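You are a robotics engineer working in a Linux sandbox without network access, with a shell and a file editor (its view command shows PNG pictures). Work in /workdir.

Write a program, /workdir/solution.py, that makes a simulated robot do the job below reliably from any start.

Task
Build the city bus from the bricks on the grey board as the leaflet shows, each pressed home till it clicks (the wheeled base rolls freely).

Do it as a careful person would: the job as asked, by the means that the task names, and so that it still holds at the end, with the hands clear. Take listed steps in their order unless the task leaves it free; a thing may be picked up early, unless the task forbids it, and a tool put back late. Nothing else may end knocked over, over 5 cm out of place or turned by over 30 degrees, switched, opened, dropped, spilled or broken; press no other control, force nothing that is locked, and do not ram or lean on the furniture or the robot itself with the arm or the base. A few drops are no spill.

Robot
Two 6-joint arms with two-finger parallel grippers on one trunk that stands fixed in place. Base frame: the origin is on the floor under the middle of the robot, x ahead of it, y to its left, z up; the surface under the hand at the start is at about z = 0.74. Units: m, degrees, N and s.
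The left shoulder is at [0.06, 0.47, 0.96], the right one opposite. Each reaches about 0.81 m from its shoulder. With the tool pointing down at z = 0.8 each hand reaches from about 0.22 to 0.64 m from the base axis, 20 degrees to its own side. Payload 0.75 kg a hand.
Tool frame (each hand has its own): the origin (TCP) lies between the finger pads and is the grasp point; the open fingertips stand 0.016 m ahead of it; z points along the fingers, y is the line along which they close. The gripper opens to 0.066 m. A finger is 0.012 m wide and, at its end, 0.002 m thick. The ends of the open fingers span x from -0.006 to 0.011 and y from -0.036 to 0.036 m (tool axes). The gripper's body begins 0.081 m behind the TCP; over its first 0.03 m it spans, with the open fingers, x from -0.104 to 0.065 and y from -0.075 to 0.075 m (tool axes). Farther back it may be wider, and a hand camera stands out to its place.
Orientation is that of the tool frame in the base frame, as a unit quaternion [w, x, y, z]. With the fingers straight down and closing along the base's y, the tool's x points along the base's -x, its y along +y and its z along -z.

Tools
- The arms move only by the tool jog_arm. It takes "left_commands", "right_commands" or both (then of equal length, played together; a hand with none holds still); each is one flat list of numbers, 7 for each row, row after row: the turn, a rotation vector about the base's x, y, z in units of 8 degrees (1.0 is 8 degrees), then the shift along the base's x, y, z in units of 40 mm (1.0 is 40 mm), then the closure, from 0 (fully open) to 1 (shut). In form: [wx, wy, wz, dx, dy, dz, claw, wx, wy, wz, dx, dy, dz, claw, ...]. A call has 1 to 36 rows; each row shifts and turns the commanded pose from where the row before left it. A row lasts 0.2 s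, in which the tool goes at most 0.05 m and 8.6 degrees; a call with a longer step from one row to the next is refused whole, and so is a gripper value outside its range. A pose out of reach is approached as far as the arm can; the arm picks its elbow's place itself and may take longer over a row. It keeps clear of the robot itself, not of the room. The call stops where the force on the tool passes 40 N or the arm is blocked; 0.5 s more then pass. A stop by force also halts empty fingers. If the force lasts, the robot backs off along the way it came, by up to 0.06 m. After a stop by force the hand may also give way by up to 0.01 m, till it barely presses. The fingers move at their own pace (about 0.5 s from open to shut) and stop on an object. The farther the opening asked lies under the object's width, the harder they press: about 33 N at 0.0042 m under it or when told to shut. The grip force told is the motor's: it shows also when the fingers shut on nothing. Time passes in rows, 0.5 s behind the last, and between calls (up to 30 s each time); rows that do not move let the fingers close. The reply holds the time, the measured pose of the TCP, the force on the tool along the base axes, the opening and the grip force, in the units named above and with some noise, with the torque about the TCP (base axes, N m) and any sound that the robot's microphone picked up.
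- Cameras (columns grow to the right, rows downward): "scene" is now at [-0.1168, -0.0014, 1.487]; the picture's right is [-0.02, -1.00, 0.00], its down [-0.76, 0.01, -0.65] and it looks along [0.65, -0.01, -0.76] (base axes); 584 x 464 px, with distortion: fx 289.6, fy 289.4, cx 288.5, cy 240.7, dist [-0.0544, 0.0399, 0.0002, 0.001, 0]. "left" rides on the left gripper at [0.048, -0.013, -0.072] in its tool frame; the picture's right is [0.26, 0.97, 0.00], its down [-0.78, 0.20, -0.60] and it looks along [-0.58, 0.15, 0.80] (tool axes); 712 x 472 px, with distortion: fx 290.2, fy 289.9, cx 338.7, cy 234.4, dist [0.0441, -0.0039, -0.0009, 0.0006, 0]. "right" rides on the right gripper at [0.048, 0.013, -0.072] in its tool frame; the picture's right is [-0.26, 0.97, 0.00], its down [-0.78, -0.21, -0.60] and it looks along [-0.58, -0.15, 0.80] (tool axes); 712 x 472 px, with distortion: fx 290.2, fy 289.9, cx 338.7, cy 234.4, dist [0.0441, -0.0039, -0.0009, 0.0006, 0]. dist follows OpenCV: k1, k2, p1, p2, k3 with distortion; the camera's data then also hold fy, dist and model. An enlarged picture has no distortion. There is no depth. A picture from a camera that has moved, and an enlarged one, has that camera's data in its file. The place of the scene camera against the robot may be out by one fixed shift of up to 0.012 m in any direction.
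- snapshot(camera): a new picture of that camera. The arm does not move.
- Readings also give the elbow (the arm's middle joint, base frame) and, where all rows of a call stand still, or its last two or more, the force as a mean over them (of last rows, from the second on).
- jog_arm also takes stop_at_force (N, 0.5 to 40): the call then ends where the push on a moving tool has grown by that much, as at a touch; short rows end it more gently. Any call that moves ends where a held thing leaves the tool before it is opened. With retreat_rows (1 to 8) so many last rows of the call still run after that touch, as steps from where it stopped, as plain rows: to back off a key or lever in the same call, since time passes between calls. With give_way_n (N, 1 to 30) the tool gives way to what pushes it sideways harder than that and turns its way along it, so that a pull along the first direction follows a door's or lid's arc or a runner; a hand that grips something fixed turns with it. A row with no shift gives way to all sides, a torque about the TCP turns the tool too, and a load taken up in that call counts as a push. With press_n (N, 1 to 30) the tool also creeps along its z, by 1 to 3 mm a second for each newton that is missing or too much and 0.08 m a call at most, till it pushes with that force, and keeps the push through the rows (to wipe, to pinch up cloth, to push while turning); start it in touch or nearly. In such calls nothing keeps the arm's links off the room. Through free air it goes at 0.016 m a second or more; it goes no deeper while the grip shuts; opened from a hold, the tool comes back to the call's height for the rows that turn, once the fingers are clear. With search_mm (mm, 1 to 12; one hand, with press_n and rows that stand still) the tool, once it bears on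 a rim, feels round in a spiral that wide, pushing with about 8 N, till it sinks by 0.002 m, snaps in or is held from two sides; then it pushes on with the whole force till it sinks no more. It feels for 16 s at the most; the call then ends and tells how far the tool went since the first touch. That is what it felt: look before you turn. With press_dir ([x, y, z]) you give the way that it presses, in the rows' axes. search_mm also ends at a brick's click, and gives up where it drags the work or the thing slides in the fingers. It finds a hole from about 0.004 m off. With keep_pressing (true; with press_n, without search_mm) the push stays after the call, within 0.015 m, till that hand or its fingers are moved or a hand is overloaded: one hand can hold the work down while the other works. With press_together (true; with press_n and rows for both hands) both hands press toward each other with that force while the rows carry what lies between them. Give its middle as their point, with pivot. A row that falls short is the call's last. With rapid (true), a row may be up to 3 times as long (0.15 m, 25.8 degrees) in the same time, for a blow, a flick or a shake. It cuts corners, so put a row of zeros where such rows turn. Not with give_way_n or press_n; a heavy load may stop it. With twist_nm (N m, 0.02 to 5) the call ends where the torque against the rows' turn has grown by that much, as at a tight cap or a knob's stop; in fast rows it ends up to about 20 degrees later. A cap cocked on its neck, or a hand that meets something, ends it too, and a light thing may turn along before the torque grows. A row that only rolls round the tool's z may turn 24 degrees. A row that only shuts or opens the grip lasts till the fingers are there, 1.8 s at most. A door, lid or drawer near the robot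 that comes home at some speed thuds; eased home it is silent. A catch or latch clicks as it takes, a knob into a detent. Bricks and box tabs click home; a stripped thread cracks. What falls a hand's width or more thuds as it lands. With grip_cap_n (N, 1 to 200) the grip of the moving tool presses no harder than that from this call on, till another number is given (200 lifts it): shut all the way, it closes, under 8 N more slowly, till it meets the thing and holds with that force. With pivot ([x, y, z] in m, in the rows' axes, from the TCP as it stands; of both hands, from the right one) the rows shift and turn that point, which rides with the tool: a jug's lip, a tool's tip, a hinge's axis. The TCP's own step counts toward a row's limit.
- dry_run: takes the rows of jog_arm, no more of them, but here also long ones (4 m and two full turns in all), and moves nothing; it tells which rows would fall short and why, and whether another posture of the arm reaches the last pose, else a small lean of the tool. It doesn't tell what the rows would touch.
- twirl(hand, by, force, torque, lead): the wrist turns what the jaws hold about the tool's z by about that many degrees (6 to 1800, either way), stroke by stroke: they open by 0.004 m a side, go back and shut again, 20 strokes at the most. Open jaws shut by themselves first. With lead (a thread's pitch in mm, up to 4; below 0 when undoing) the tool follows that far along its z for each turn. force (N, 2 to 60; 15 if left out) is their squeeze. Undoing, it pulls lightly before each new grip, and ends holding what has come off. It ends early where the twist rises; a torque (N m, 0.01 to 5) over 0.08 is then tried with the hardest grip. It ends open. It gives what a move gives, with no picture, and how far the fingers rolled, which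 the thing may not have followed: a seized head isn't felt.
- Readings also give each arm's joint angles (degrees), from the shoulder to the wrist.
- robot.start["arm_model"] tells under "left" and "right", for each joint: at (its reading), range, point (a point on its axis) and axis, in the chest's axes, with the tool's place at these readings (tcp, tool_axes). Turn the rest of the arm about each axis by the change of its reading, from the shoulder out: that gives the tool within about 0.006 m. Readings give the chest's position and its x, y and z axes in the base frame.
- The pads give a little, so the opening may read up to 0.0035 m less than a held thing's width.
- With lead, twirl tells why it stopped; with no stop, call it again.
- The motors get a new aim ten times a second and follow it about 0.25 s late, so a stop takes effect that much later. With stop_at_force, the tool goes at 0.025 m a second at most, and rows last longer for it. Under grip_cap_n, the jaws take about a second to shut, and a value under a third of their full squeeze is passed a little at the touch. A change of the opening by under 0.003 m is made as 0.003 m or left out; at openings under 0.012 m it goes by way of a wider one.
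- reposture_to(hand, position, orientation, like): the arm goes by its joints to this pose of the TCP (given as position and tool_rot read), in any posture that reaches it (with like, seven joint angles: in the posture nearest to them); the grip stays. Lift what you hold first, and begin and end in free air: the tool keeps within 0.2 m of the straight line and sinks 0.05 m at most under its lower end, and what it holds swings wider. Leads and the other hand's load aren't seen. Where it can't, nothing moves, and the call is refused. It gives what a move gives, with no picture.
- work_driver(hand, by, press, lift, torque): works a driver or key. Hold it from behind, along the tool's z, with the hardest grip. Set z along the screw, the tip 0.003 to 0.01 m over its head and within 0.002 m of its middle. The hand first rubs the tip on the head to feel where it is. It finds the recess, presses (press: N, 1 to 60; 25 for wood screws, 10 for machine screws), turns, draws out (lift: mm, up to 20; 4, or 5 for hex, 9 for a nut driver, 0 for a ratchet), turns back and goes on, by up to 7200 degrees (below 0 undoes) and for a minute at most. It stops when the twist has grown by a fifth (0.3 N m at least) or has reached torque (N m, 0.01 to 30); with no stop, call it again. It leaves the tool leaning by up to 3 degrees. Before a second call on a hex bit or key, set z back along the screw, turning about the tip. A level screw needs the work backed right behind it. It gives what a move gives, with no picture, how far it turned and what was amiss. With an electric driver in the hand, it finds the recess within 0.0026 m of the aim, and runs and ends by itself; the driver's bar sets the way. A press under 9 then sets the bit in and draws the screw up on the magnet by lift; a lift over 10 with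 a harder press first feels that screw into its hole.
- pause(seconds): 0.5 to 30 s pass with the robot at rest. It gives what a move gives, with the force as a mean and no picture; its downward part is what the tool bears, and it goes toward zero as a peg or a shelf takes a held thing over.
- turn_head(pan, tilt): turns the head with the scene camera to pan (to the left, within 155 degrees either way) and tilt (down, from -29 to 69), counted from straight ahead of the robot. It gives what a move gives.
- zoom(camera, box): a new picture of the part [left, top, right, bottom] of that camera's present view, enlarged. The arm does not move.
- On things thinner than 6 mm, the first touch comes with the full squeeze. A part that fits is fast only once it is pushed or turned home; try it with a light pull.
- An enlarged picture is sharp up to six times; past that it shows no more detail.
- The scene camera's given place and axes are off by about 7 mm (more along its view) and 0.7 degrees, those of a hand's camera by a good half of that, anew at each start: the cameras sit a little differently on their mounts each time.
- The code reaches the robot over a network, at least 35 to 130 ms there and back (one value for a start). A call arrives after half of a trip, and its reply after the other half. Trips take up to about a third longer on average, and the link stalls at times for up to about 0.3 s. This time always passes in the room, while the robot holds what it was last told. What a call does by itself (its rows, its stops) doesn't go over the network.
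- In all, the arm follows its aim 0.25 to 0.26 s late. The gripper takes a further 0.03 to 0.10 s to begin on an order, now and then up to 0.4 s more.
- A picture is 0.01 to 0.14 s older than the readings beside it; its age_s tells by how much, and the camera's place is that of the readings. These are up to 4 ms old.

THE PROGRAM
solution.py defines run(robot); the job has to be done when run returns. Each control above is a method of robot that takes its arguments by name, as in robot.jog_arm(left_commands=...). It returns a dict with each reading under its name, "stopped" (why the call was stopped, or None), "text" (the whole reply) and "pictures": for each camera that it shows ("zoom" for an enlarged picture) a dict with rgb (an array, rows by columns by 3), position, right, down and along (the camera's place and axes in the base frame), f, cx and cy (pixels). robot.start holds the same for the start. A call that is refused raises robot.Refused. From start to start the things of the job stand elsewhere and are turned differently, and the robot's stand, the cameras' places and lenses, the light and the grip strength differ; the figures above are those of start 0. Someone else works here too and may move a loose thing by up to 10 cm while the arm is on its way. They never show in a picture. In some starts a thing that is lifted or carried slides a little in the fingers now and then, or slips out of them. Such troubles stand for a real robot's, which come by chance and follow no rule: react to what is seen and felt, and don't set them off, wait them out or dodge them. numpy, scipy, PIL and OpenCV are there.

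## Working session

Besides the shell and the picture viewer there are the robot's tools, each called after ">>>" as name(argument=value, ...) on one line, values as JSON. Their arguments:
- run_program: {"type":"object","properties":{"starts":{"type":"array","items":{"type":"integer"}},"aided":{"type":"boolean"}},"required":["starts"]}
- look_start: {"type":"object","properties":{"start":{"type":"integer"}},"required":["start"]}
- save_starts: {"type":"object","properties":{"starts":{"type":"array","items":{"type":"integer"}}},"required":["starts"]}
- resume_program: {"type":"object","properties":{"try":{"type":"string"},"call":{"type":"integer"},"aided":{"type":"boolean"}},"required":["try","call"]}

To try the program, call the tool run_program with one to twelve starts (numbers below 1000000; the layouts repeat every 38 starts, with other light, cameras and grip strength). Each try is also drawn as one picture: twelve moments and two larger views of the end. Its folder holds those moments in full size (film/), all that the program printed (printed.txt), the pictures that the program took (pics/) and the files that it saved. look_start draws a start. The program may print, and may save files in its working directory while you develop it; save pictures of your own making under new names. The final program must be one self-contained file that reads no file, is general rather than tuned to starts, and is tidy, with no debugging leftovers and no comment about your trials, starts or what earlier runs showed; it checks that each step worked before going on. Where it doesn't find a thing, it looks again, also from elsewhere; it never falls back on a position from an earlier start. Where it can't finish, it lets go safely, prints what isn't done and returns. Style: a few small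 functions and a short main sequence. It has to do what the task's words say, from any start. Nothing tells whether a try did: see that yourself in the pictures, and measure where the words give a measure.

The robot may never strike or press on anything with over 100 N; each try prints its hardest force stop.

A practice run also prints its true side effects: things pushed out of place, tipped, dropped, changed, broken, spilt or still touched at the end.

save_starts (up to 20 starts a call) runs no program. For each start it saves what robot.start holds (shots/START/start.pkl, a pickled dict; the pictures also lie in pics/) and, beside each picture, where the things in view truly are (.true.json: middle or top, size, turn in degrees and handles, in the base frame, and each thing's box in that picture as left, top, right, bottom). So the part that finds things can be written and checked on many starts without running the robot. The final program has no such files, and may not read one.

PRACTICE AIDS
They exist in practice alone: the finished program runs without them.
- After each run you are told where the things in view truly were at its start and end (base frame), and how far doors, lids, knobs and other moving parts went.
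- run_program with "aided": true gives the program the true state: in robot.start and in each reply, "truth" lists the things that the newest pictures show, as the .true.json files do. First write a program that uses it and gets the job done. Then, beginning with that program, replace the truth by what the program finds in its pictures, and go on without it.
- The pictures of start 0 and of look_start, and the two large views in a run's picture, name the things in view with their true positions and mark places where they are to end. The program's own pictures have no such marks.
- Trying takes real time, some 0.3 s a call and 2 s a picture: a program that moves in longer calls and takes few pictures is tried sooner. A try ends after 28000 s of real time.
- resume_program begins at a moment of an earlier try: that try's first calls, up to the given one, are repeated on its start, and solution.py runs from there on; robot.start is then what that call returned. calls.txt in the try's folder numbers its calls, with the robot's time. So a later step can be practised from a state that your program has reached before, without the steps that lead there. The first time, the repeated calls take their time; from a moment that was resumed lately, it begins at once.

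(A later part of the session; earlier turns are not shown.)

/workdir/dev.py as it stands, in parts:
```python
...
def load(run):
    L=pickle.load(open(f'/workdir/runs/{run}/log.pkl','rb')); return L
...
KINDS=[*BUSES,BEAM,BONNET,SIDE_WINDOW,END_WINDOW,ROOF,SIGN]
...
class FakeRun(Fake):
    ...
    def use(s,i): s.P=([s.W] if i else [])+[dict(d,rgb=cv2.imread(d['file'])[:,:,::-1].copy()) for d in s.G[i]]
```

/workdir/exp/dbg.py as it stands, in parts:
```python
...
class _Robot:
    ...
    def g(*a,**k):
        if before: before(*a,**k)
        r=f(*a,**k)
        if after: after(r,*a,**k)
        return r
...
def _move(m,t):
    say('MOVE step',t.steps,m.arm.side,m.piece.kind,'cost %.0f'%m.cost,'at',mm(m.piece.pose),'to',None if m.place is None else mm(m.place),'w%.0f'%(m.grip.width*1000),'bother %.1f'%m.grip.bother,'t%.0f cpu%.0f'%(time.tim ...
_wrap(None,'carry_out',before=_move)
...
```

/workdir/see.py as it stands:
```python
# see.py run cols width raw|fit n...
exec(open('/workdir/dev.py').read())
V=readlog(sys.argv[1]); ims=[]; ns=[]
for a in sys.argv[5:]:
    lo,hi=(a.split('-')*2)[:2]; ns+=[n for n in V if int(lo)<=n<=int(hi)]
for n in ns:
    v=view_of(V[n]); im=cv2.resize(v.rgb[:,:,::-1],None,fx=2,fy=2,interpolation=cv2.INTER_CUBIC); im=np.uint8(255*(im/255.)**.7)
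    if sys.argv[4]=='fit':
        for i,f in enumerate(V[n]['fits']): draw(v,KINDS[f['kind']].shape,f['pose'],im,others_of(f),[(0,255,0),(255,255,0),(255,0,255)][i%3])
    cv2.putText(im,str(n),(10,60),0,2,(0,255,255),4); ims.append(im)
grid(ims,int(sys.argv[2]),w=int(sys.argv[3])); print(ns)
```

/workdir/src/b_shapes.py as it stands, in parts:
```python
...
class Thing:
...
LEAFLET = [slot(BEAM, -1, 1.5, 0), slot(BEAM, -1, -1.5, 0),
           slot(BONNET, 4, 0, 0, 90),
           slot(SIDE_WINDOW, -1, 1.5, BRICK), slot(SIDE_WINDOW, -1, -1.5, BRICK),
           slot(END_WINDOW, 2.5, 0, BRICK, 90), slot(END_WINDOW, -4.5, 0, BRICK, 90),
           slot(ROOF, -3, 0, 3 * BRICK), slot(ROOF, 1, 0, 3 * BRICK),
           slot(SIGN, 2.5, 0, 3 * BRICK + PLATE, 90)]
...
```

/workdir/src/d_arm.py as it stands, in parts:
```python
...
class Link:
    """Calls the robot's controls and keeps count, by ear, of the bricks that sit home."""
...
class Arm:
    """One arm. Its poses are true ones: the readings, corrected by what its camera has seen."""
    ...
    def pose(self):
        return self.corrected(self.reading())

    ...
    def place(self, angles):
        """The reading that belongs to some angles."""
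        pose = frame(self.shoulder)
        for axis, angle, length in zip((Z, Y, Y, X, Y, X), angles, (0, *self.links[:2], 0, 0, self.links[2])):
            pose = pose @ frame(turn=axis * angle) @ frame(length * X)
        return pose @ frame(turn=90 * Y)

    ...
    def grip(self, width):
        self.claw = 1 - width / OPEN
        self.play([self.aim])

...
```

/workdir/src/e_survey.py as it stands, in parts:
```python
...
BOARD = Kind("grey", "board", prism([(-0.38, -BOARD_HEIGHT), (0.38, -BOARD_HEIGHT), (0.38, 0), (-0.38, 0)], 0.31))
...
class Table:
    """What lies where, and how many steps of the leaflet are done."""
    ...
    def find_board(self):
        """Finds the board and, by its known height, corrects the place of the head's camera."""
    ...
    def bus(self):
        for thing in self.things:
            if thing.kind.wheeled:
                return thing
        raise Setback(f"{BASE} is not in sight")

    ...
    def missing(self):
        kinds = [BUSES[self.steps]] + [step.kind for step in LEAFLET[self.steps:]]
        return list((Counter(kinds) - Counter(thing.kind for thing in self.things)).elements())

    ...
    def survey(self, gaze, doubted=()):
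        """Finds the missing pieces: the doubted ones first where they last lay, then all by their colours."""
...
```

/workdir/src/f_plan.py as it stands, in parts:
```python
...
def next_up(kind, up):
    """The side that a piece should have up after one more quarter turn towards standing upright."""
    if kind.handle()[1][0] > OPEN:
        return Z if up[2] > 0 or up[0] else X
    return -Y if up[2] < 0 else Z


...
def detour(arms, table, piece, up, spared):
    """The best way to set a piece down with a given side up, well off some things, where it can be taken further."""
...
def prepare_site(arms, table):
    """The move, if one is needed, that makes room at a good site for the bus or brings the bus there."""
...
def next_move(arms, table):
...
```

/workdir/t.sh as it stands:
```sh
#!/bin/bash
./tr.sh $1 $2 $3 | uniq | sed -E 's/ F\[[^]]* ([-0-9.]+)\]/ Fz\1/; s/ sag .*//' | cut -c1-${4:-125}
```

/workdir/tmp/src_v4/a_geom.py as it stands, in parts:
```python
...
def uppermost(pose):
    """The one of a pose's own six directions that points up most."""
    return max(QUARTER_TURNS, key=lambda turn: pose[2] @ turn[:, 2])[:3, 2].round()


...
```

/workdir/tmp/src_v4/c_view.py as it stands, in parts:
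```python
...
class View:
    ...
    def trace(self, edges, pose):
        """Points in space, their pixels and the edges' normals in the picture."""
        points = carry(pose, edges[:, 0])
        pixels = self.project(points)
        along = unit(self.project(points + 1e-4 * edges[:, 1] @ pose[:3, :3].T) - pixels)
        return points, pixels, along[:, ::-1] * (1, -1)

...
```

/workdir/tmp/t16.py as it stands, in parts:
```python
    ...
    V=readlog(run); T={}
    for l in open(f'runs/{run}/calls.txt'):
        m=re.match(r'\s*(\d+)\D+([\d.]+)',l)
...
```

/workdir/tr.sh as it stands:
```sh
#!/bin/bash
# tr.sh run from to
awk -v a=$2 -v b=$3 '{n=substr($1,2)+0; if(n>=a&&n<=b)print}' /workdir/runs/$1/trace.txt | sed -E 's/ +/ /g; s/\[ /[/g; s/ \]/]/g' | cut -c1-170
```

>>> run_program(starts=[20,21,25,23,24,14], aided=true)

```text
start 20: the program ran to its end; ended at 4220 s after 2041 calls; force stops 0; side effects: none; picture: runs/023_start20/film.png
truly, at the start (base frame, m): black wheeled base middle [0.634, -0.265, 0.764], turned 103.0 degrees; blue one-by-eight brick middle [0.362, -0.231, 0.752], turned 95.0 degrees; blue one-by-eight brick middle [0.47, 0.239, 0.758], turned 21.0 degrees; red two-by-four sloped brick middle [0.458, -0.138, 0.758], turned 179.0 degrees; yellow one-by-four window frame middle [0.523, -0.317, 0.767], turned -90.0 degrees; yellow one-by-four window frame middle [0.625, 0.201, 0.767], turned -173.0 degrees; white one-by-four window frame middle [0.637, 0.271, 0.767], turned 117.0 degrees; white one-by-four window frame middle [0.577, 0.45, 0.761], turned 82.0 degrees; red four-by-four building plate middle [0.524, 0.332, 0.751], turned 51.0 degrees; red four-by-four building plate middle [0.4, -0.359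, 0.75], turned 52.0 degrees; yellow one-by-two brick middle [0.398, 0.426, 0.755], turned 100.0 degrees; building board middle [0.535, 0.03, 0.743], turned -90.0 degrees; toy wheel middle [0.58, -0.21, 0.76], turned to -0.0 degrees (shut 0.0, open 360.0); toy wheel middle [0.659, -0.193, 0.76], turned to -0.0 degrees (shut 0.0, open 360.0); toy wheel middle [0.609, -0.337, 0.76], turned to -0.0 degrees (shut 0.0, open 360.0)
truly, at the end (base frame, m): black wheeled base middle [0.522, -0.217, 0.764], turned 121.0 degrees; blue one-by-eight brick middle [0.51, -0.243, 0.79], turned -58.0 degrees; blue one-by-eight brick middle [0.551, -0.218, 0.79], turned 121.0 degrees; red two-by-four sloped brick middle [0.488, -0.162, 0.79], turned 121.0 degrees; yellow one-by-four window frame middle [0.51, -0.243, 0.819], turned 121.0 degrees; yellow one-by-four window frame middle [0.551, -0.218, 0.819], turned 121.0 degrees; white one-by-four window frame middle [0.501, -0.183, 0.818], turned 31.0 degrees; white one-by-four window frame middle [0.559, -0.278, 0.818], turned -149.0 degrees; red four-by-four building plate middle [0.524, 0.332, 0.751], turned 51.0 degrees; red four-by-four building plate middle [0.547, -0.258, 0.841], turned 32.0 degrees; yellow one-by-two brick middle [0.398, 0.426, 0.755], turned 100.0 degrees; toy wheel middle [0.522, -0.293, 0.76], turned to -44.6 degrees (shut 0.0, open 360.0); toy wheel middle [0.454, -0.182, 0.76], turned to 17.2 degrees (shut 0.0, open 360.0); toy wheel middle [0.59, -0.251, 0.76], turned to -36.6 degrees (shut 0.0, open 360.0)
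truly, parts that move: toy wheel turns from 0 (shut) to 360 (open) degrees: -0 at the start, -0 to -0 on the way, -0 at the end; toy wheel turns from 0 (shut) to 360 (open) degrees: -0 at the start, -2.9 to -0 on the way, -2.9 at the end; toy wheel turns from 0 (shut) to 360 (open) degrees: -0 at the start, -0 to -0 on the way, -0 at the end; toy wheel turns from 0 (shut) to 360 (open) degrees: -0 at the start, -2.9 to -0 on the way, -2.9 at the end; toy wheel turns from 0 (shut) to 360 (open) degrees: -2.7 at the start, -4.3 to -2.7 on the way, -4.3 at the end; toy wheel turns from 0 (shut) to 360 (open) degrees: -2.7 at the start, -2.7 to -2.7 on the way, -2.7 at the end; toy wheel turns from 0 (shut) to 360 (open) degrees: -4.4 at the start, -4.4 to -4.4 on the way, -4.4 at the end; toy wheel turns from 0 (shut) to 360 (open) degrees: -4.3 at the start, -4.3 to -4.3 on the way, -4.3 at the end
Setback: DROP1.
Setback: the blue 1x8 brick is not where it was.
Setback: DROP3.
Setback: DROP5.
Setback: DROP7.
Setback: the right arm was stopped: stopped in row 24 (right hand): the held thing left the tool; the commanded pose is now the measured one.
Setback: the fingers missed the red 4x4 plate.
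Setback: the fingers missed the red 4x4 plate.
Setback: the fingers missed the red 4x4 plate.
Not done: the red 4x4 plate is not on the bus; the yellow 1x2 brick is not on the bus.
calls 2041 real 6687 cpu 2110

start 21: the program ran to its end; ended at 1756 s after 896 calls; force stops 1, the hardest at 43 N; side effects: none; picture: runs/023_start21/film.png
truly, at the start (base frame, m): black wheeled base middle [0.63, -0.279, 0.764], turned 87.0 degrees; blue one-by-eight brick middle [0.371, -0.284, 0.758], turned 87.0 degrees; blue one-by-eight brick middle [0.39, 0.28, 0.758], turned -113.0 degrees; red two-by-four sloped brick middle [0.589, -0.16, 0.758], turned 92.0 degrees; yellow one-by-four window frame middle [0.533, -0.224, 0.767], turned -34.0 degrees; yellow one-by-four window frame middle [0.504, 0.124, 0.767], turned -175.0 degrees; white one-by-four window frame middle [0.471, 0.289, 0.767], turned 24.0 degrees; white one-by-four window frame middle [0.675, 0.279, 0.767], turned 39.0 degrees; red four-by-four building plate middle [0.484, 0.195, 0.751], turned 137.0 degrees; red four-by-four building plate middle [0.433, -0.36, 0.751], turned -104.0 degrees; yellow one-by-two brick middle [0.569, 0.228, 0.758], turned 161.0 degrees; building board middle [0.523, -0.016, 0.743], turned -93.0 degrees; toy wheel middle [0.593, -0.212, 0.76], turned to -0.0 degrees (shut 0.0, open 360.0); toy wheel middle [0.586, -0.342, 0.76], turned to -0.0 degrees (shut 0.0, open 360.0)
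truly, at the end (base frame, m): black wheeled base middle [0.542, -0.251, 0.764], turned -63.0 degrees; blue one-by-eight brick middle [0.556, -0.226, 0.79], turned -63.0 degrees; blue one-by-eight brick middle [0.477, -0.298, 0.754], turned -56.0 degrees; red two-by-four sloped brick middle [0.532, -0.466, 0.752], turned -64.0 degrees; yellow one-by-four window frame middle [0.399, -0.461, 0.761], turned -19.0 degrees; yellow one-by-four window frame middle [0.509, 0.126, 0.767], turned -175.0 degrees; white one-by-four window frame middle [0.474, 0.291, 0.767], turned 25.0 degrees; white one-by-four window frame middle [0.678, 0.283, 0.767], turned 39.0 degrees; red four-by-four building plate middle [0.487, 0.197, 0.751], turned 137.0 degrees; red four-by-four building plate middle [0.44, -0.358, 0.751], turned -103.0 degrees; yellow one-by-two brick middle [0.573, 0.231, 0.758], turned 161.0 degrees; toy wheel middle [0.537, -0.327, 0.76], turned to 15.0 degrees (shut 0.0, open 360.0); toy wheel middle [0.477, -0.212, 0.76], turned to 20.6 degrees (shut 0.0, open 360.0); toy wheel middle [0.608, -0.29, 0.76], turned to 24.4 degrees (shut 0.0, open 360.0)
truly, parts that move: toy wheel turns from 0 (shut) to 360 (open) degrees: -0 at the start, -0 to -0 on the way, -0 at the end; toy wheel turns from 0 (shut) to 360 (open) degrees: -0 at the start, -0 to -0 on the way, -0 at the end; toy wheel turns from 0 (shut) to 360 (open) degrees: -0 at the start, -0 to -0 on the way, -0 at the end; toy wheel turns from 0 (shut) to 360 (open) degrees: -0 at the start, -0 to -0 on the way, -0 at the end; toy wheel turns from 0 (shut) to 360 (open) degrees: 30.5 at the start, 30.5 to 30.7 on the way, 30.7 at the end; toy wheel turns from 0 (shut) to 360 (open) degrees: 30.5 at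 the start, 30.5 to 30.7 on the way, 30.7 at the end; toy wheel turns from 0 (shut) to 360 (open) degrees: 30.5 at the start, 30.5 to 30.7 on the way, 30.7 at the end; toy wheel turns from 0 (shut) to 360 (open) degrees: 30.5 at the start, 30.5 to 30.7 on the way, 30.7 at the end
Setback: DROP1.
Setback: the fingers do not get round the blue 1x8 brick.
Setback: the fingers do not get round the blue 1x8 brick.
Setback: the fingers do not get round the blue 1x8 brick.
Setback: the fingers do not get round the blue 1x8 brick.
Setback: the fingers do not get round the blue 1x8 brick.
Setback: the fingers do not get round the blue 1x8 brick.
Setback: the fingers do not get round the blue 1x8 brick.
Setback: the fingers do not get round the blue 1x8 brick.
Setback: the fingers do not get round the blue 1x8 brick.
Setback: the fingers do not get round the blue 1x8 brick.
Setback: the fingers do not get round the blue 1x8 brick.
Setback: the fingers do not get round the blue 1x8 brick.
Setback: the fingers do not get round the blue 1x8 brick.
Setback: the fingers do not get round the blue 1x8 brick.
Setback: the fingers do not get round the blue 1x8 brick.
Not done: the blue 1x8 brick is not on the bus; the red sloped brick is not on the bus; the yellow window is not on the bus; the yellow window is not on the bus; the white window is not on the bus; the white window is not on the bus; the red 4x4 plate is not on the bus; the red 4x4 plate is not on the bus; the yellow 1x2 brick is not on the bus; 1 of the pieces on the bus did not click home; the bus is not seen standing as built.
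calls 896 real 2930 cpu 628

start 25: the program ran to its end; ended at 2722 s after 1238 calls; force stops 0; side effects: none; picture: runs/023_start25/film.png
truly, at the start (base frame, m): black wheeled base middle [0.57, -0.205, 0.764], turned -38.0 degrees; blue one-by-eight brick middle [0.353, -0.168, 0.758], turned -90.0 degrees; blue one-by-eight brick middle [0.501, 0.456, 0.752], turned 7.0 degrees; red two-by-four sloped brick middle [0.408, -0.138, 0.758], turned 179.0 degrees; yellow one-by-four window frame middle [0.399, -0.312, 0.767], turned -164.0 degrees; yellow one-by-four window frame middle [0.448, 0.19, 0.767], turned -135.0 degrees; white one-by-four window frame middle [0.563, 0.263, 0.767], turned -32.0 degrees; white one-by-four window frame middle [0.353, 0.297, 0.767], turned -108.0 degrees; red four-by-four building plate middle [0.472, 0.325, 0.751], turned 130.0 degrees; red four-by-four building plate middle [0.421, -0.232, 0.751], turned -88.0 degrees; yellow one-by-two brick middle [0.593, 0.344, 0.758], turned 53.0 degrees; toy wheel middle [0.494, -0.196, 0.76], turned to -0.0 degrees (shut 0.0, open 360.0); toy wheel middle [0.544, -0.133, 0.76], turned to 0.0 degrees (shut 0.0, open 360.0); building board middle [0.485, 0.03, 0.743], turned -90.0 degrees; toy wheel middle [0.596, -0.277, 0.76], turned to 0.0 degrees (shut 0.0, open 360.0); toy wheel middle [0.646, -0.214, 0.76], turned to 0.0 degrees (shut 0.0, open 360.0)
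truly, at the end (base frame, m): black wheeled base middle [0.42, -0.233, 0.764], turned -75.0 degrees; blue one-by-eight brick middle [0.401, -0.255, 0.79], turned -75.0 degrees; blue one-by-eight brick middle [0.447, -0.243, 0.79], turned 105.0 degrees; red two-by-four sloped brick middle [0.404, -0.171, 0.79], turned 105.0 degrees; yellow one-by-four window frame middle [0.401, -0.255, 0.818], turned -75.0 degrees; yellow one-by-four window frame middle [0.447, -0.243, 0.818], turned -75.0 degrees; white one-by-four window frame middle [0.439, -0.303, 0.818], turned 15.0 degrees; white one-by-four window frame middle [0.41, -0.195, 0.818], turned 15.0 degrees; red four-by-four building plate middle [0.416, -0.218, 0.841], turned -75.0 degrees; red four-by-four building plate middle [0.432, -0.28, 0.841], turned -75.0 degrees; yellow one-by-two brick middle [0.41, -0.194, 0.854], turned 14.0 degrees; toy wheel middle [0.398, -0.306, 0.76], turned to 91.7 degrees (shut 0.0, open 360.0); toy wheel middle [0.476, -0.286, 0.76], turned to -4.4 degrees (shut 0.0, open 360.0); toy wheel middle [0.365, -0.181, 0.76], turned to 70.8 degrees (shut 0.0, open 360.0); toy wheel middle [0.442, -0.16, 0.76], turned to 23.9 degrees (shut 0.0, open 360.0)
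truly, parts that move: toy wheel turns from 0 (shut) to 360 (open) degrees: -0 at the start, -0 to -0 on the way, -0 at the end; toy wheel turns from 0 (shut) to 360 (open) degrees: 0 at the start, 0 to 0 on the way, 0 at the end; toy wheel turns from 0 (shut) to 360 (open) degrees: 0 at the start, 0 to 0 on the way, 0 at the end; toy wheel turns from 0 (shut) to 360 (open) degrees: 0 at the start, 0 to 0 on the way, 0 at the end; toy wheel turns from 0 (shut) to 360 (open) degrees: 22.2 at the start, 22.2 to 22.2 on the way, 22.2 at the end; toy wheel turns from 0 (shut) to 360 (open) degrees: 22.2 at the start, 22.2 to 22.3 on the way, 22.3 at the end; toy wheel turns from 0 (shut) to 360 (open) degrees: 0 at the start, 0 to 0 on the way, 0 at the end; toy wheel turns from 0 (shut) to 360 (open) degrees: 22.2 at the start, 22.2 to 22.3 on the way, 22.3 at the end
Setback: DROP1.
Setback: the red sloped brick sits askew in the fingers.
Setback: the red sloped brick is not where it was.
Setback: DROP3.
Setback: the yellow window has shifted in the fingers.
Setback: DROP5.
Setback: DROP7.
Setback: the right arm was stopped: stopped in row 13 (right hand): the held thing left the tool; the commanded pose is now the measured one.
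Setback: the right arm was stopped: stopped in row 5 (right hand): the held thing left the tool; the commanded pose is now the measured one.
Setback: DROP9.
The bus is built, and every piece has clicked home.
calls 1238 real 5148 cpu 1664

start 23: the program ran to its end; ended at 2892 s after 1733 calls; force stops 0; side effects: none; picture: runs/023_start23/film.png
truly, at the start (base frame, m): black wheeled base middle [0.578, -0.242, 0.764], turned -91.0 degrees; blue one-by-eight brick middle [0.415, -0.435, 0.755], turned -145.0 degrees; blue one-by-eight brick middle [0.571, 0.199, 0.758], turned 158.0 degrees; red two-by-four sloped brick middle [0.457, -0.193, 0.758], turned 177.0 degrees; yellow one-by-four window frame middle [0.429, -0.334, 0.767], turned -121.0 degrees; yellow one-by-four window frame middle [0.62, 0.134, 0.767], turned -15.0 degrees; white one-by-four window frame middle [0.401, 0.212, 0.767], turned 75.0 degrees; white one-by-four window frame middle [0.465, 0.302, 0.767], turned 54.0 degrees; red four-by-four building plate middle [0.497, 0.405, 0.745], turned 150.0 degrees; red four-by-four building plate middle [0.551, -0.376, 0.751], turned -74.0 degrees; yellow one-by-two brick middle [0.674, 0.217, 0.758], turned -98.0 degrees; toy wheel middle [0.539, -0.177, 0.76], turned to 0.0 degrees (shut 0.0, open 360.0); building board middle [0.537, -0.027, 0.743], turned -91.0 degrees; toy wheel middle [0.538, -0.307, 0.76], turned to 0.0 degrees (shut 0.0, open 360.0); toy wheel middle [0.619, -0.178, 0.76], turned to 0.0 degrees (shut 0.0, open 360.0); toy wheel middle [0.618, -0.308, 0.76], turned to 0.0 degrees (shut 0.0, open 360.0)
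truly, at the end (base frame, m): black wheeled base middle [0.533, -0.263, 0.764], turned 118.0 degrees; blue one-by-eight brick middle [0.41, -0.477, 0.748], turned -46.0 degrees; blue one-by-eight brick middle [0.571, 0.199, 0.758], turned 158.0 degrees; red two-by-four sloped brick middle [0.433, -0.145, 0.758], turned -90.0 degrees; yellow one-by-four window frame middle [0.43, -0.334, 0.767], turned -121.0 degrees; yellow one-by-four window frame middle [0.62, 0.134, 0.767], turned -15.0 degrees; white one-by-four window frame middle [0.401, 0.213, 0.767], turned 75.0 degrees; white one-by-four window frame middle [0.465, 0.302, 0.767], turned 54.0 degrees; red four-by-four building plate middle [0.497, 0.405, 0.745], turned 150.0 degrees; red four-by-four building plate middle [0.521, -0.477, 0.745], turned -2.0 degrees; yellow one-by-two brick middle [0.675, 0.217, 0.758], turned -98.0 degrees; toy wheel middle [0.529, -0.339, 0.76], turned to -20.3 degrees (shut 0.0, open 360.0); toy wheel middle [0.467, -0.225, 0.76], turned to -26.5 degrees (shut 0.0, open 360.0); toy wheel middle [0.6, -0.301, 0.76], turned to -38.9 degrees (shut 0.0, open 360.0); toy wheel middle [0.538, -0.186, 0.76], turned to -31.8 degrees (shut 0.0, open 360.0)
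truly, parts that move: toy wheel turns from 0 (shut) to 360 (open) degrees: 0 at the start, 0 to 0 on the way, 0 at the end; toy wheel turns from 0 (shut) to 360 (open) degrees: 0 at the start, 0 to 0 on the way, 0 at the end; toy wheel turns from 0 (shut) to 360 (open) degrees: 0 at the start, 0 to 0 on the way, 0 at the end; toy wheel turns from 0 (shut) to 360 (open) degrees: 0 at the start, 0 to 0 on the way, 0 at the end; toy wheel turns from 0 (shut) to 360 (open) degrees: -30.6 at the start, -30.8 to -30.6 on the way, -30.8 at the end; toy wheel turns from 0 (shut) to 360 (open) degrees: -30.6 at the start, -30.8 to -30.6 on the way, -30.8 at the end; toy wheel turns from 0 (shut) to 360 (open) degrees: -30.6 at the start, -30.8 to -30.6 on the way, -30.8 at the end; toy wheel turns from 0 (shut) to 360 (open) degrees: -30.6 at the start, -30.8 to -30.6 on the way, -30.8 at the end
Setback: the right arm was stopped: stopped in row 4 (right hand): the held thing left the tool; the commanded pose is now the measured one.
Setback: the red sloped brick is not where it was.
Setback: DROP0.
Not done: the blue 1x8 brick is not on the bus; the blue 1x8 brick is not on the bus; the red sloped brick is not on the bus; the yellow window is not on the bus; the yellow window is not on the bus; the white window is not on the bus; the white window is not on the bus; the red 4x4 plate is not on the bus; the red 4x4 plate is not on the bus; the yellow 1x2 brick is not on the bus.
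calls 1733 real 4467 cpu 1001

start 24: the program ran to its end; ended at 1772 s after 900 calls; force stops 0; side effects: none; picture: runs/023_start24/film.png
truly, at the start (base frame, m): black wheeled base middle [0.581, -0.235, 0.764], turned -89.0 degrees; blue one-by-eight brick middle [0.363, -0.247, 0.752], turned 93.0 degrees; blue one-by-eight brick middle [0.371, 0.218, 0.756], turned -105.0 degrees; red two-by-four sloped brick middle [0.485, -0.172, 0.758], turned -84.0 degrees; yellow one-by-four window frame middle [0.41, -0.224, 0.767], turned -106.0 degrees; yellow one-by-four window frame middle [0.493, 0.125, 0.767], turned 50.0 degrees; white one-by-four window frame middle [0.629, 0.407, 0.761], turned -87.0 degrees; white one-by-four window frame middle [0.565, 0.194, 0.767], turned 161.0 degrees; red four-by-four building plate middle [0.656, 0.309, 0.751], turned -2.0 degrees; red four-by-four building plate middle [0.522, -0.379, 0.751], turned 84.0 degrees; yellow one-by-two brick middle [0.449, 0.26, 0.758], turned 139.0 degrees; toy wheel middle [0.54, -0.17, 0.76], turned to 0.0 degrees (shut 0.0, open 360.0); building board middle [0.535, -0.02, 0.743], turned -90.0 degrees; toy wheel middle [0.542, -0.3, 0.76], turned to 0.0 degrees (shut 0.0, open 360.0); toy wheel middle [0.62, -0.169, 0.76], turned to 0.0 degrees (shut 0.0, open 360.0); toy wheel middle [0.622, -0.299, 0.76], turned to 0.0 degrees (shut 0.0, open 360.0)
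truly, at the end (base frame, m): black wheeled base middle [0.532, -0.282, 0.764], turned -90.0 degrees; blue one-by-eight brick middle [0.452, -0.262, 0.754], turned 92.0 degrees; blue one-by-eight brick middle [0.375, 0.221, 0.756], turned -106.0 degrees; red two-by-four sloped brick middle [0.458, -0.139, 0.758], turned 90.0 degrees; yellow one-by-four window frame middle [0.419, -0.217, 0.767], turned -106.0 degrees; yellow one-by-four window frame middle [0.498, 0.128, 0.767], turned 51.0 degrees; white one-by-four window frame middle [0.629, 0.407, 0.761], turned -87.0 degrees; white one-by-four window frame middle [0.57, 0.198, 0.767], turned 161.0 degrees; red four-by-four building plate middle [0.66, 0.313, 0.751], turned -2.0 degrees; red four-by-four building plate middle [0.466, -0.471, 0.745], turned 0.0 degrees; yellow one-by-two brick middle [0.453, 0.263, 0.758], turned 139.0 degrees; toy wheel middle [0.492, -0.347, 0.76], turned to -26.4 degrees (shut 0.0, open 360.0); toy wheel middle [0.572, -0.347, 0.76], turned to 0.6 degrees (shut 0.0, open 360.0); toy wheel middle [0.492, -0.217, 0.76], turned to -26.4 degrees (shut 0.0, open 360.0); toy wheel middle [0.572, -0.217, 0.76], turned to 7.8 degrees (shut 0.0, open 360.0)
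truly, parts that move: toy wheel turns from 0 (shut) to 360 (open) degrees: 0 at the start, 0 to 0 on the way, 0 at the end; toy wheel turns from 0 (shut) to 360 (open) degrees: 0 at the start, 0 to 0 on the way, 0 at the end; toy wheel turns from 0 (shut) to 360 (open) degrees: 0 at the start, 0 to 0 on the way, 0 at the end; toy wheel turns from 0 (shut) to 360 (open) degrees: 0 at the start, 0 to 0 on the way, 0 at the end; toy wheel turns from 0 (shut) to 360 (open) degrees: 0.2 at the start, 0.2 to 0.2 on the way, 0.2 at the end; toy wheel turns from 0 (shut) to 360 (open) degrees: -6.5 at the start, -6.5 to -6.5 on the way, -6.5 at the end; toy wheel turns from 0 (shut) to 360 (open) degrees: 0.3 at the start, 0.3 to 0.3 on the way, 0.3 at the end; toy wheel turns from 0 (shut) to 360 (open) degrees: -6.5 at the start, -6.5 to -6.5 on the way, -6.5 at the end
Setback: DROP0.
Setback: the fingers do not get round the blue 1x8 brick.
Setback: the fingers do not get round the blue 1x8 brick.
Setback: the fingers do not get round the blue 1x8 brick.
Setback: the fingers do not get round the blue 1x8 brick.
Setback: the fingers do not get round the blue 1x8 brick.
Setback: the fingers do not get round the blue 1x8 brick.
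Setback: the fingers do not get round the blue 1x8 brick.
Setback: the fingers do not get round the blue 1x8 brick.
Setback: the fingers do not get round the blue 1x8 brick.
Setback: the fingers do not get round the blue 1x8 brick.
Setback: the fingers do not get round the blue 1x8 brick.
Setback: the fingers do not get round the blue 1x8 brick.
Setback: the fingers do not get round the blue 1x8 brick.
Setback: the fingers do not get round the blue 1x8 brick.
Setback: the blue 1x8 brick is not where it was.
Not done: the blue 1x8 brick is not on the bus; the blue 1x8 brick is not on the bus; the red sloped brick is not on the bus; the yellow window is not on the bus; the yellow window is not on the bus; the white window is not on the bus; the white window is not on the bus; the red 4x4 plate is not on the bus; the red 4x4 plate is not on the bus; the yellow 1x2 brick is not on the bus; the bus is not seen standing as built.
calls 900 real 3026 cpu 691

start 14: the program ran to its end; ended at 1484 s after 446 calls; force stops 0; side effects: bus is still touched; picture: runs/023_start14/film.png
truly, at the start (base frame, m): black wheeled base middle [0.556, -0.289, 0.764], turned -19.0 degrees; blue one-by-eight brick middle [0.353, -0.268, 0.758], turned -90.0 degrees; blue one-by-eight brick middle [0.354, 0.131, 0.758], turned -88.0 degrees; red two-by-four sloped brick middle [0.408, -0.238, 0.758], turned 179.0 degrees; yellow one-by-four window frame middle [0.485, -0.43, 0.767], turned 73.0 degrees; yellow one-by-four window frame middle [0.568, 0.083, 0.767], turned -16.0 degrees; white one-by-four window frame middle [0.465, 0.306, 0.767], turned 57.0 degrees; white one-by-four window frame middle [0.389, 0.24, 0.767], turned -164.0 degrees; red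 four-by-four building plate middle [0.559, 0.164, 0.751], turned -123.0 degrees; red four-by-four building plate middle [0.352, -0.396, 0.751], turned -21.0 degrees; yellow one-by-two brick middle [0.465, 0.169, 0.758], turned 45.0 degrees; toy wheel middle [0.508, -0.23, 0.76], turned to -0.0 degrees (shut 0.0, open 360.0); toy wheel middle [0.481, -0.306, 0.76], turned to -0.0 degrees (shut 0.0, open 360.0); building board middle [0.485, -0.07, 0.743], turned -90.0 degrees; toy wheel middle [0.631, -0.272, 0.76], turned to -0.0 degrees (shut 0.0, open 360.0); toy wheel middle [0.604, -0.348, 0.76], turned to -0.0 degrees (shut 0.0, open 360.0)
truly, at the end (base frame, m): black wheeled base middle [0.527, -0.243, 0.764], turned -76.0 degrees; blue one-by-eight brick middle [0.351, -0.462, 0.97], turned 177.0 degrees; blue one-by-eight brick middle [0.365, -0.036, 0.758], turned -90.0 degrees; red two-by-four sloped brick middle [0.408, -0.238, 0.758], turned 179.0 degrees; yellow one-by-four window frame middle [0.485, -0.43, 0.767], turned 73.0 degrees; yellow one-by-four window frame middle [0.568, 0.083, 0.767], turned -16.0 degrees; white one-by-four window frame middle [0.465, 0.306, 0.767], turned 57.0 degrees; white one-by-four window frame middle [0.389, 0.24, 0.767], turned -164.0 degrees; red four-by-four building plate middle [0.559, 0.164, 0.751], turned -123.0 degrees; red four-by-four building plate middle [0.352, -0.396, 0.751], turned -21.0 degrees; yellow one-by-two brick middle [0.465, 0.169, 0.758], turned 45.0 degrees; toy wheel middle [0.504, -0.316, 0.76], turned to -27.4 degrees (shut 0.0, open 360.0); toy wheel middle [0.582, -0.296, 0.76], turned to -25.4 degrees (shut 0.0, open 360.0); toy wheel middle [0.472, -0.19, 0.76], turned to -24.5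 degrees (shut 0.0, open 360.0); toy wheel middle [0.55, -0.17, 0.76], turned to -16.1 degrees (shut 0.0, open 360.0)
truly, parts that move: toy wheel turns from 0 (shut) to 360 (open) degrees: -0 at the start, -0 to -0 on the way, -0 at the end; toy wheel turns from 0 (shut) to 360 (open) degrees: -0 at the start, -0 to -0 on the way, -0 at the end; toy wheel turns from 0 (shut) to 360 (open) degrees: -0 at the start, -0 to -0 on the way, -0 at the end; toy wheel turns from 0 (shut) to 360 (open) degrees: -0 at the start, -0.1 to -0 on the way, -0.1 at the end; toy wheel turns from 0 (shut) to 360 (open) degrees: -0 at the start, -0 to -0 on the way, -0 at the end; toy wheel turns from 0 (shut) to 360 (open) degrees: -0 at the start, -0 to -0 on the way, -0 at the end; toy wheel turns from 0 (shut) to 360 (open) degrees: 0.2 at the start, 0.2 to 0.2 on the way, 0.2 at the end; toy wheel turns from 0 (shut) to 360 (open) degrees: -0 at the start, -0 to -0 on the way, -0 at the end
Setback: DROP0.
Setback: the fingers missed the blue 1x8 brick.
Setback: the blue 1x8 brick is not where it was.
Setback: the right hand came down on something.
Setback: the blue 1x8 brick is not where it was.
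Setback: the blue 1x8 brick is not where it was.
Setback: the blue 1x8 brick is not where it was.
Setback: the right hand came down on something.
Setback: the blue 1x8 brick is not where it was.
Setback: the blue 1x8 brick is not where it was.
Setback: the blue 1x8 brick is not where it was.
Setback: the blue 1x8 brick is not where it was.
Setback: the blue 1x8 brick is not where it was.
Setback: the blue 1x8 brick is not where it was.
Setback: the blue 1x8 brick is not where it was.
Setback: the blue 1x8 brick is not where it was.
Not done: the blue 1x8 brick is not on the bus; the blue 1x8 brick is not on the bus; the red sloped brick is not on the bus; the yellow window is not on the bus; the yellow window is not on the bus; the white window is not on the bus; the white window is not on the bus; the red 4x4 plate is not on the bus; the red 4x4 plate is not on the bus; the yellow 1x2 brick is not on the bus; the bus is not seen standing as built.
calls 446 real 6851 cpu 4988
```

```bash
cd /workdir; mv_() { grep -E 'MOVE|SETBACK|ONBUS' runs/023_start$1/trace.txt | sed -E 's/the //; s/ t[0-9]+ cpu.*//; s/\.[0-9]//g; s/  +/ /g; s/MOVE step //; s/bother /b/; s/ (1x8 )?brick//; s/cost /c/' | cut -c1-120; }; echo == 23; mv_ 23 | sed -n '6,20p'; echo == 20; mv_ 20 | awk '{print $1,$2,$3,$4,$NF}' | tr '\n' ';' | cut -c1-2200; echo; echo == 14; mv_ 14 | head -12;  echo == 24; mv_ 24 | sed -n '5,16p'
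```

```text
== 23
[90] 0 right black wheeled base c69 at [ 572. -245 745][-0. -0. 89] to [ 526 -270 746. ][ 0. -0. -61] w64 b0
[126] 0 right blue c14 at [ 407 -435 744][ 5 -2 36] to None w16 b0
[143] SETBACK DROP0
[165] ONBUS blue [36 -4 43][-90. 1 -1]
[165] 0 right blue c47 at [ 513 -231 789. ][-54 -88. 88. ] to [467 -47 753][ -14 120. -120. ] w23 b1
[197] 0 right blue c60 at [468 -47. 749][ -14 119 -119] to [534 -27 753][-60 81. -81. ] w23 b2
[230] 0 right blue c105 at [548 -25 753][76 57 57] to [ 410 -469 747][ 84 -36 -36] w23 b2
[262] 0 right blue c47 at [ 404 -469 747][ 84 -36 -36] to [ 410 -469 747][ 84 -36 -36] w23 b0
[289] 0 right blue c48 at [ 411. -469 747][ 84 -36 -35] to [ 410 -469 747][ 84 -36 -36] w23 b0
[316] 0 right blue c48 at [ 412 -469 747][ 85 -36. -35] to [ 410 -469 747][ 84 -36 -36] w23 b0
[343] 0 right blue c48 at [ 410 -469 747][ 84 -36. -35] to [ 410 -469 747][ 84 -36 -36] w23 b0
[375] 0 right blue c51 at [ 411 -469 746][ 84 -36 -36. ] to [ 410 -469 747][ 84 -36 -36] w23 b0
[403] 0 right blue c52 at [ 410 -470 745][ 84 -35 -35] to [ 410 -469 747][ 84 -36 -36] w23 b0
[431] 0 right blue c53 at [ 413 -468 745][ 84 -36 -36] to [ 410 -469 747][ 84 -36 -36] w23 b0
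[459] 0 right blue c53 at [ 410 -468 745][ 84 -35 -35] to [ 410 -469 747][ 84 -36 -36] w23 b0
== 20
[23] 0 right red b0;[52] 0 right yellow b0;[78] 0 right black b5;[120] 0 right blue b0;[153] 1 left blue b1;[180] 1 right blue b0;[197] SETBACK DROP1  DROP1;[218] ONBUS blue [ 108];[218] 1 right blue b1;[220] SETBACK blue is was;[238] ONBUS blue [ -0];[238] 1 right blue b1;[267] 1 right blue b2;[298] 1 left blue b2;[326] 1 right blue b0;[419] 2 right red b0;[478] 3 right yellow b0;[495] SETBACK DROP3  DROP3;[518] ONBUS yellow window -2];[518] 3 right yellow b0;[547] 3 right yellow b2;[578] 3 right yellow b0;[641] 4 left yellow b1;[669] 4 right yellow b0;[731] 5 left white b1;[773] 5 right white b0;[788] SETBACK DROP5  DROP5;[801] ONBUS white window 69];[801] 5 right white b2;[832] 5 right white b0;[881] 6 left white b1;[909] 6 right white b0;[947] 7 right red b0;[967] SETBACK DROP7  DROP7;[989] ONBUS red 4x4 90];[989] 7 right red b1;[1015] 7 right red b0;[1025] SETBACK right arm i;[1037] 7 right red b3;[1066] 7 right red b2;[1102] 7 right red b2;[1110] SETBACK red 4x4 was;[1111] SETBACK fingers missed plate;[1123] 7 right red b2;[1153] 7 right red b2;[1183] 7 right red b2;[1213] 7 right red b2;[1223] SETBACK red 4x4 was;[1224] SETBACK fingers missed plate;[1236] 7 right red b2;[1264] 7 right red b2;[1294] 7 right red b2;[1324] 7 right red b2;[1352] 7 right red b2;[1386] 7 right red b2;[1394] SETBACK red 4x4 was;[1395] SETBACK fingers missed plate;[1407] 7 right red b2;[1415] SETBACK red 4x4 was;[1441] 7 right red b2;[1449] SETBACK red 4x4 was;[1477] 7 right red b2;[1506] 7 right red b2;[1534] 7 right red b2;[1566] 7 right red b2;[1600] 7 right red b2;[1628] 7 right red b2;[1636] SETBACK red 4x4 was;[1650] SETBACK red 4x4 was;[1672] 7 right red b2;[1680] SETBACK red 4x4 was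;[1708] 7 right red b2;[1740] 7 right red b2;[1772] 7 right red b2;[1800] 7 right red b2;[1828] 7 right red b2;[1857] 7 right red b2;[1865] SETBACK red 4x4 was;[1873] SETBACK red 4x4 was;[1894] 7 right red b2;[1924] 7 right red b2;[1956] 7 right red b2;[1985] 7 right red b0;

== 14
[22] 0 right black wheeled base c67 at [ 567 -297 745][ -0. -0. 160] to [ 540 -256. 746. ][ -0. -0. 104] w64 b0
[50] 0 right blue c13 at [ 364. -277. 746.][ 0. -0. -90] to None w16 b0
[67] SETBACK DROP0
[80] SETBACK black wheeled base is not in sight
[89] 0 left blue c31 at [365 124 746. ][ 0. -0. -87] to [375 -45 746. ][ 0. -0. -90] w16 b1
[129] ONBUS blue [14 13 47][102 0 -0]
[129] 0 right blue c70 at [ 524 -245 793][68 90 72] to [ 380 -515 747][ 87 -23 -23] w23 b7
[151] SETBACK blue is not where it was
[152] SETBACK fingers missed the blue
[164] 0 right blue c14 at [375 -44 746. ][ 0. -0. -90] to None w16 b0
[166] SETBACK blue is not where it was
[175] 0 right blue c15 at [375 -44 746. ][ 0. -0. -90] to None w16 b0
== 24
[126] SETBACK DROP0
[138] 0 right blue c113 at [ 448. -275 753][68 70 70] to [ 575 -130 753][ 29 110 110] w23 b15
[170] SETBACK fingers do not get round the blue
[180] 0 right blue c117 at [ 448 -275 753][68 70 70] to [ 575 -130 753][ 29 110 110] w23 b15
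[242] SETBACK fingers do not get round the blue
[251] 0 right blue c120 at [ 448 -274 753][68 70 70] to [ 560 -130 753][ 29 110 110] w23 b15
[281] SETBACK fingers do not get round the blue
[290] 0 right blue c122 at [ 449 -274 753][68 70. 70. ] to [ 575 -130 753][ 29 110 110] w23 b15
[352] SETBACK fingers do not get round the blue
[361] 0 right blue c130 at [ 449 -274 753][68 70 70] to [ 560 -130 753][ 29 110 110] w23 b14
[393] SETBACK fingers do not get round the blue
[402] 0 right blue c132 at [ 450 -274 753][68 70 70] to [ 581 -102 753][ 0 -127 -127] w23 b16
```

```bash
cd /workdir && cat > mv.sh <<'E'
#!/bin/bash
# mv.sh run from to : moves and setbacks
grep -E 'MOVE|SETBACK|ONBUS' runs/$1/trace.txt | awk -F'[][]' -v a=${2:-0} -v b=${3:-99999} '$2>=a&&$2<=b' | sed -E 's/the //; s/ t[0-9]+ cpu.*//; s/\.[0-9]*//g; s/  +/ /g; s/\[ /[/g; s/ \]/]/g; s/MOVE step //; s/bother /b/; s/ (1x8 )?brick//; s/cost /c/; s/ wheeled base//; s/ 4x4 plate/P/; s/ window/W/; s/right/R/; s/left/L/' | cut -c1-110
E
chmod +x mv.sh; ./mv.sh 023_start20 1025 1300; cat > tmp/t47.py <<'E'
# t47.py run:call:steps : offline survey (head) just before a call, and all planner choices
exec(open('dev.py').read())
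def state(run,call,steps):
    R=FakeRun(run); T=Table(Link(R)); fn=f'tmp/st_{run}_{call}.pkl'
    try: b,th=pickle.load(open(fn,'rb')); T.board=Thing(BOARD,b); T.things=[Thing(KINDS[k],p) for k,p in th]; T.steps=steps
    except FileNotFoundError:
        J=sorted(glob.glob(f'runs/{run}/pics/*_zoom.json'),key=lambda j:int(j.split('/')[-1].split('_')[0])); C=[int(l.split()[0]) for l in open(f'runs/{run}/calls.txt') if l.split()[3]=='zoom']
        ok={j.split('/')[-1][:-4] for j,c in zip(J,C) if c<=call}; i=max(k for k,g in enumerate(R.G) if g[0]['file'].split('/')[-1][:-3] in ok)
        T.find_board(); R.use(i); T.steps=steps; T.survey(T.head); pickle.dump((T.board.pose,[(KINDS.index(t.kind),t.pose) for t in T.things]),open(fn,'wb'))
    return [Arm(T.link,h) for h in('right','left')],T
def show(m): return None if m is None else '%s %s c%.0f w%.0f b%.1f -> %s'%(m.arm.side[0],str(m.piece.kind)[4:12],m.cost,m.grip.width*1000,m.grip.bother,None if m.place is None else ((m.place[:2,3]*1000).round(),uppermost(m.place)))
if __name__=='__main__':
  for a in sys.argv[1:]:
    run,c,st=a.split(':'); arms,T=state(run,int(c),int(st)); print(a,'missing',[str(k) for k in T.missing()])
    P=[t for t in T.things if t.kind is LEAFLET[T.steps].kind]; p=min(P,key=lambda t:t.pose[1,3]); up=uppermost(p.pose)
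    print('  shift',show(detour(arms,T,p,up,[T.bus()])),'| flip',show(detour(arms,T,p,next_up(p.kind,up),[T.bus()])) if up[2]<=0 else '')
    print('  site',show(prepare_site(arms,T)),'| next',show(next_move(arms,T)))
E
python tmp/t47.py 023_start23:197:0 023_start23:289:0 & python tmp/t47.py 023_start24:138:0 023_start21:230:1; wait
```

```text
[1025] SETBACK R arm was stopped: stopped in row 24 (right hand): the held thing L the tool; the commanded pos
[1037] 7 R redP c54 at [512 -362 755][-154 -79 -5] to [428 -420 771][-89 -10 10] w64 b3
[1066] 7 R redP c42 at [410 -380 750][-16 179 0] to [426 -410 771][-14 120 -120] w64 b2
[1102] 7 R redP c46 at [430 -411 771][60 74 -60] to [442 -415 740][-0 -0 88] w64 b2
[1110] SETBACK redP is not where it was
[1111] SETBACK fingers missed the redP
[1123] 7 R redP c42 at [438 -449 750][-18 179 0] to [426 -410 771][-14 120 -120] w64 b2
[1153] 7 R redP c42 at [443 -452 750][-179 -19 -0] to [413 -420 771][-89 -10 10] w64 b2
[1183] 7 R redP c42 at [398 -380 750][-13 179 0] to [426 -410 771][-14 120 -120] w64 b2
[1213] 7 R redP c47 at [432 -411 771][89 9 9] to [442 -415 740][-0 0 178] w64 b2
[1223] SETBACK redP is not where it was
[1224] SETBACK fingers missed the redP
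[1236] 7 R redP c42 at [440 -449 750][-179 -19 -0] to [413 -420 771][-89 -10 10] w64 b2
[1264] 7 R redP c42 at [394 -381 750][-11 179 0] to [426 -410 771][-14 120 -120] w64 b2
[1294] 7 R redP c47 at [443 -451 750][-19 179 0] to [426 -410 771][-14 120 -120] w64 b2
023_start24:138:0 missing ['the blue 1x8 brick']
  shift l blue 1x8 c38 w16 b1.0 -> (array([431., -31.]), array([0., 0., 1.])) | flip 
  site None | next l blue 1x8 c38 w16 b1.0 -> (array([431., -31.]), array([0., 0., 1.]))
023_start21:230:1 missing []
  shift r blue 1x8 c29 w16 b0.5 -> (array([381., -90.]), array([0., 0., 1.])) | flip 
  site None | next r blue 1x8 c15 w16 b0.0 -> None
023_start23:197:0 missing []
  shift r blue 1x8 c46 w23 b1.5 -> (array([471., -48.]), array([ 0., -1.,  0.])) | flip r blue 1x8 c36 w23 b2.0 -> (array([437., -56.]), array([1., 0., 0.]))
  site r blue 1x8 c49 w23 b2.0 -> (array([573., -50.]), array([ 0., -1.,  0.])) | next r blue 1x8 c49 w23 b2.0 -> (array([573., -50.]), array([ 0., -1.,  0.]))
023_start23:289:0 missing []
  shift r blue 1x8 c45 w23 b0.5 -> (array([468., -48.]), array([ 0., -1.,  0.])) | flip r blue 1x8 c38 w23 b2.0 -> (array([438., -26.]), array([1., 0., 0.]))
  site r blue 1x8 c48 w23 b0.0 -> (array([ 393., -486.]), array([ 0., -1.,  0.])) | next r blue 1x8 c48 w23 b0.0 -> (array([ 393., -486.]), array([ 0., -1.,  0.]))
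```

```bash
cd /workdir
python see.py 023_start14 4 400 fit 130-134 146-151 165-166 >/dev/null; cp tmp/a.png tmp/b.png; python see.py 023_start24 4 400 fit 139-146 >/dev/null; python -c "
import cv2,numpy as np
cv2.imwrite('tmp/a.png',np.vstack([cv2.imread('tmp/b.png'),cv2.imread('tmp/a.png')]))"; ./t.sh 023_start14 129 156 | cut -c1-100 | tail -22; ./mv.sh 023_start21 230 420
```

```text
[139] fit blue 0.61/76 [1.1 -2.5 -0.4][1.3 -0.3 -0.3]
[140] GO [-0.7 -0.9 0.6] [-0.1 -0.2 -0.1] Fz4.7 w37.5
[141] fit blue 0.68/114 [-4.9 -3.8 0.1][-3.4 0.2 0.8]
[142] go [0.9 -1. 1.5] [0.1 -0.1 -0.1] Fz3.7 w37.5
[143] fit blue 0.66/51 [2.9 3.7 0.2][-3.3 -1.4 -4.4]
[144] go [-0.5 0.7 -1.] [-0. -0. 0.2] Fz3.9 w37.5
[145] fit blue 0.70/58 [2.1 1.1 -2.3][-3.1 -0.3 -1.4]
[146] go [-1.2 1.3 2.5] [0.3 0.1 0.] Fz4. w37.5
[147] fit blue 0.71/64 [2.8 0.3 -1.7][-2.7 -0.3 -0.3]
[148] go [-1.6 -0.8 -2.7] [0.3 0. -0.1] Fz2.6 w37.5
[149] fit blue 0.73/70 [0.2 -2.7 -0.5][-3.4 -0.6 -0.9]
[150] GO [-0.5 0.1 0.4] [0.4 -0.1 -0.2] Fz3.9 w37.5
[151] fit blue 0.77/79 [-6.4 -7. -0.1][-19.8 0.3 5.8]
[151] SETBACK the blue 1x8 brick is not where it was
[152] grip 0 Fz3.4 w4.2 33.7
[152] SETBACK the fingers missed the blue 1x8 brick
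[152] let_go
[153] push 0 [1.5 0.6 4.3] Fz-2.9 w2.4
[154] grip 20 Fz-0.2 w19.9 0.1
[155] go [-1.2 1.2 2.4] [0.2 -0.2 -0.2] Fz-7.7 w20.1
[155] withdraw
[156] GO [-3.2 0.3 -0.2] [-0.1 -0.1 -0.3] Fz-5.8 w20.1
[247] SETBACK DROP1
[258] 1 R blue c126 at [443 -296 753][-81 44 -44] to [401 -33 753][-74 59 -59] w23 b15
[288] SETBACK fingers do not get round the blue
[296] 1 R blue c129 at [443 -296 753][-81 44 -44] to [401 -66 753][-80 48 -48] w23 b16
[328] SETBACK fingers do not get round the blue
[336] 1 R blue c131 at [444 -295 753][-81 44 -44] to [401 -33 753][-74 59 -59] w23 b15
[374] SETBACK fingers do not get round the blue
[382] 1 R blue c131 at [444 -295 753][-81 44 -44] to [401 -33 753][-74 59 -59] w23 b15
[414] SETBACK fingers do not get round the blue
```

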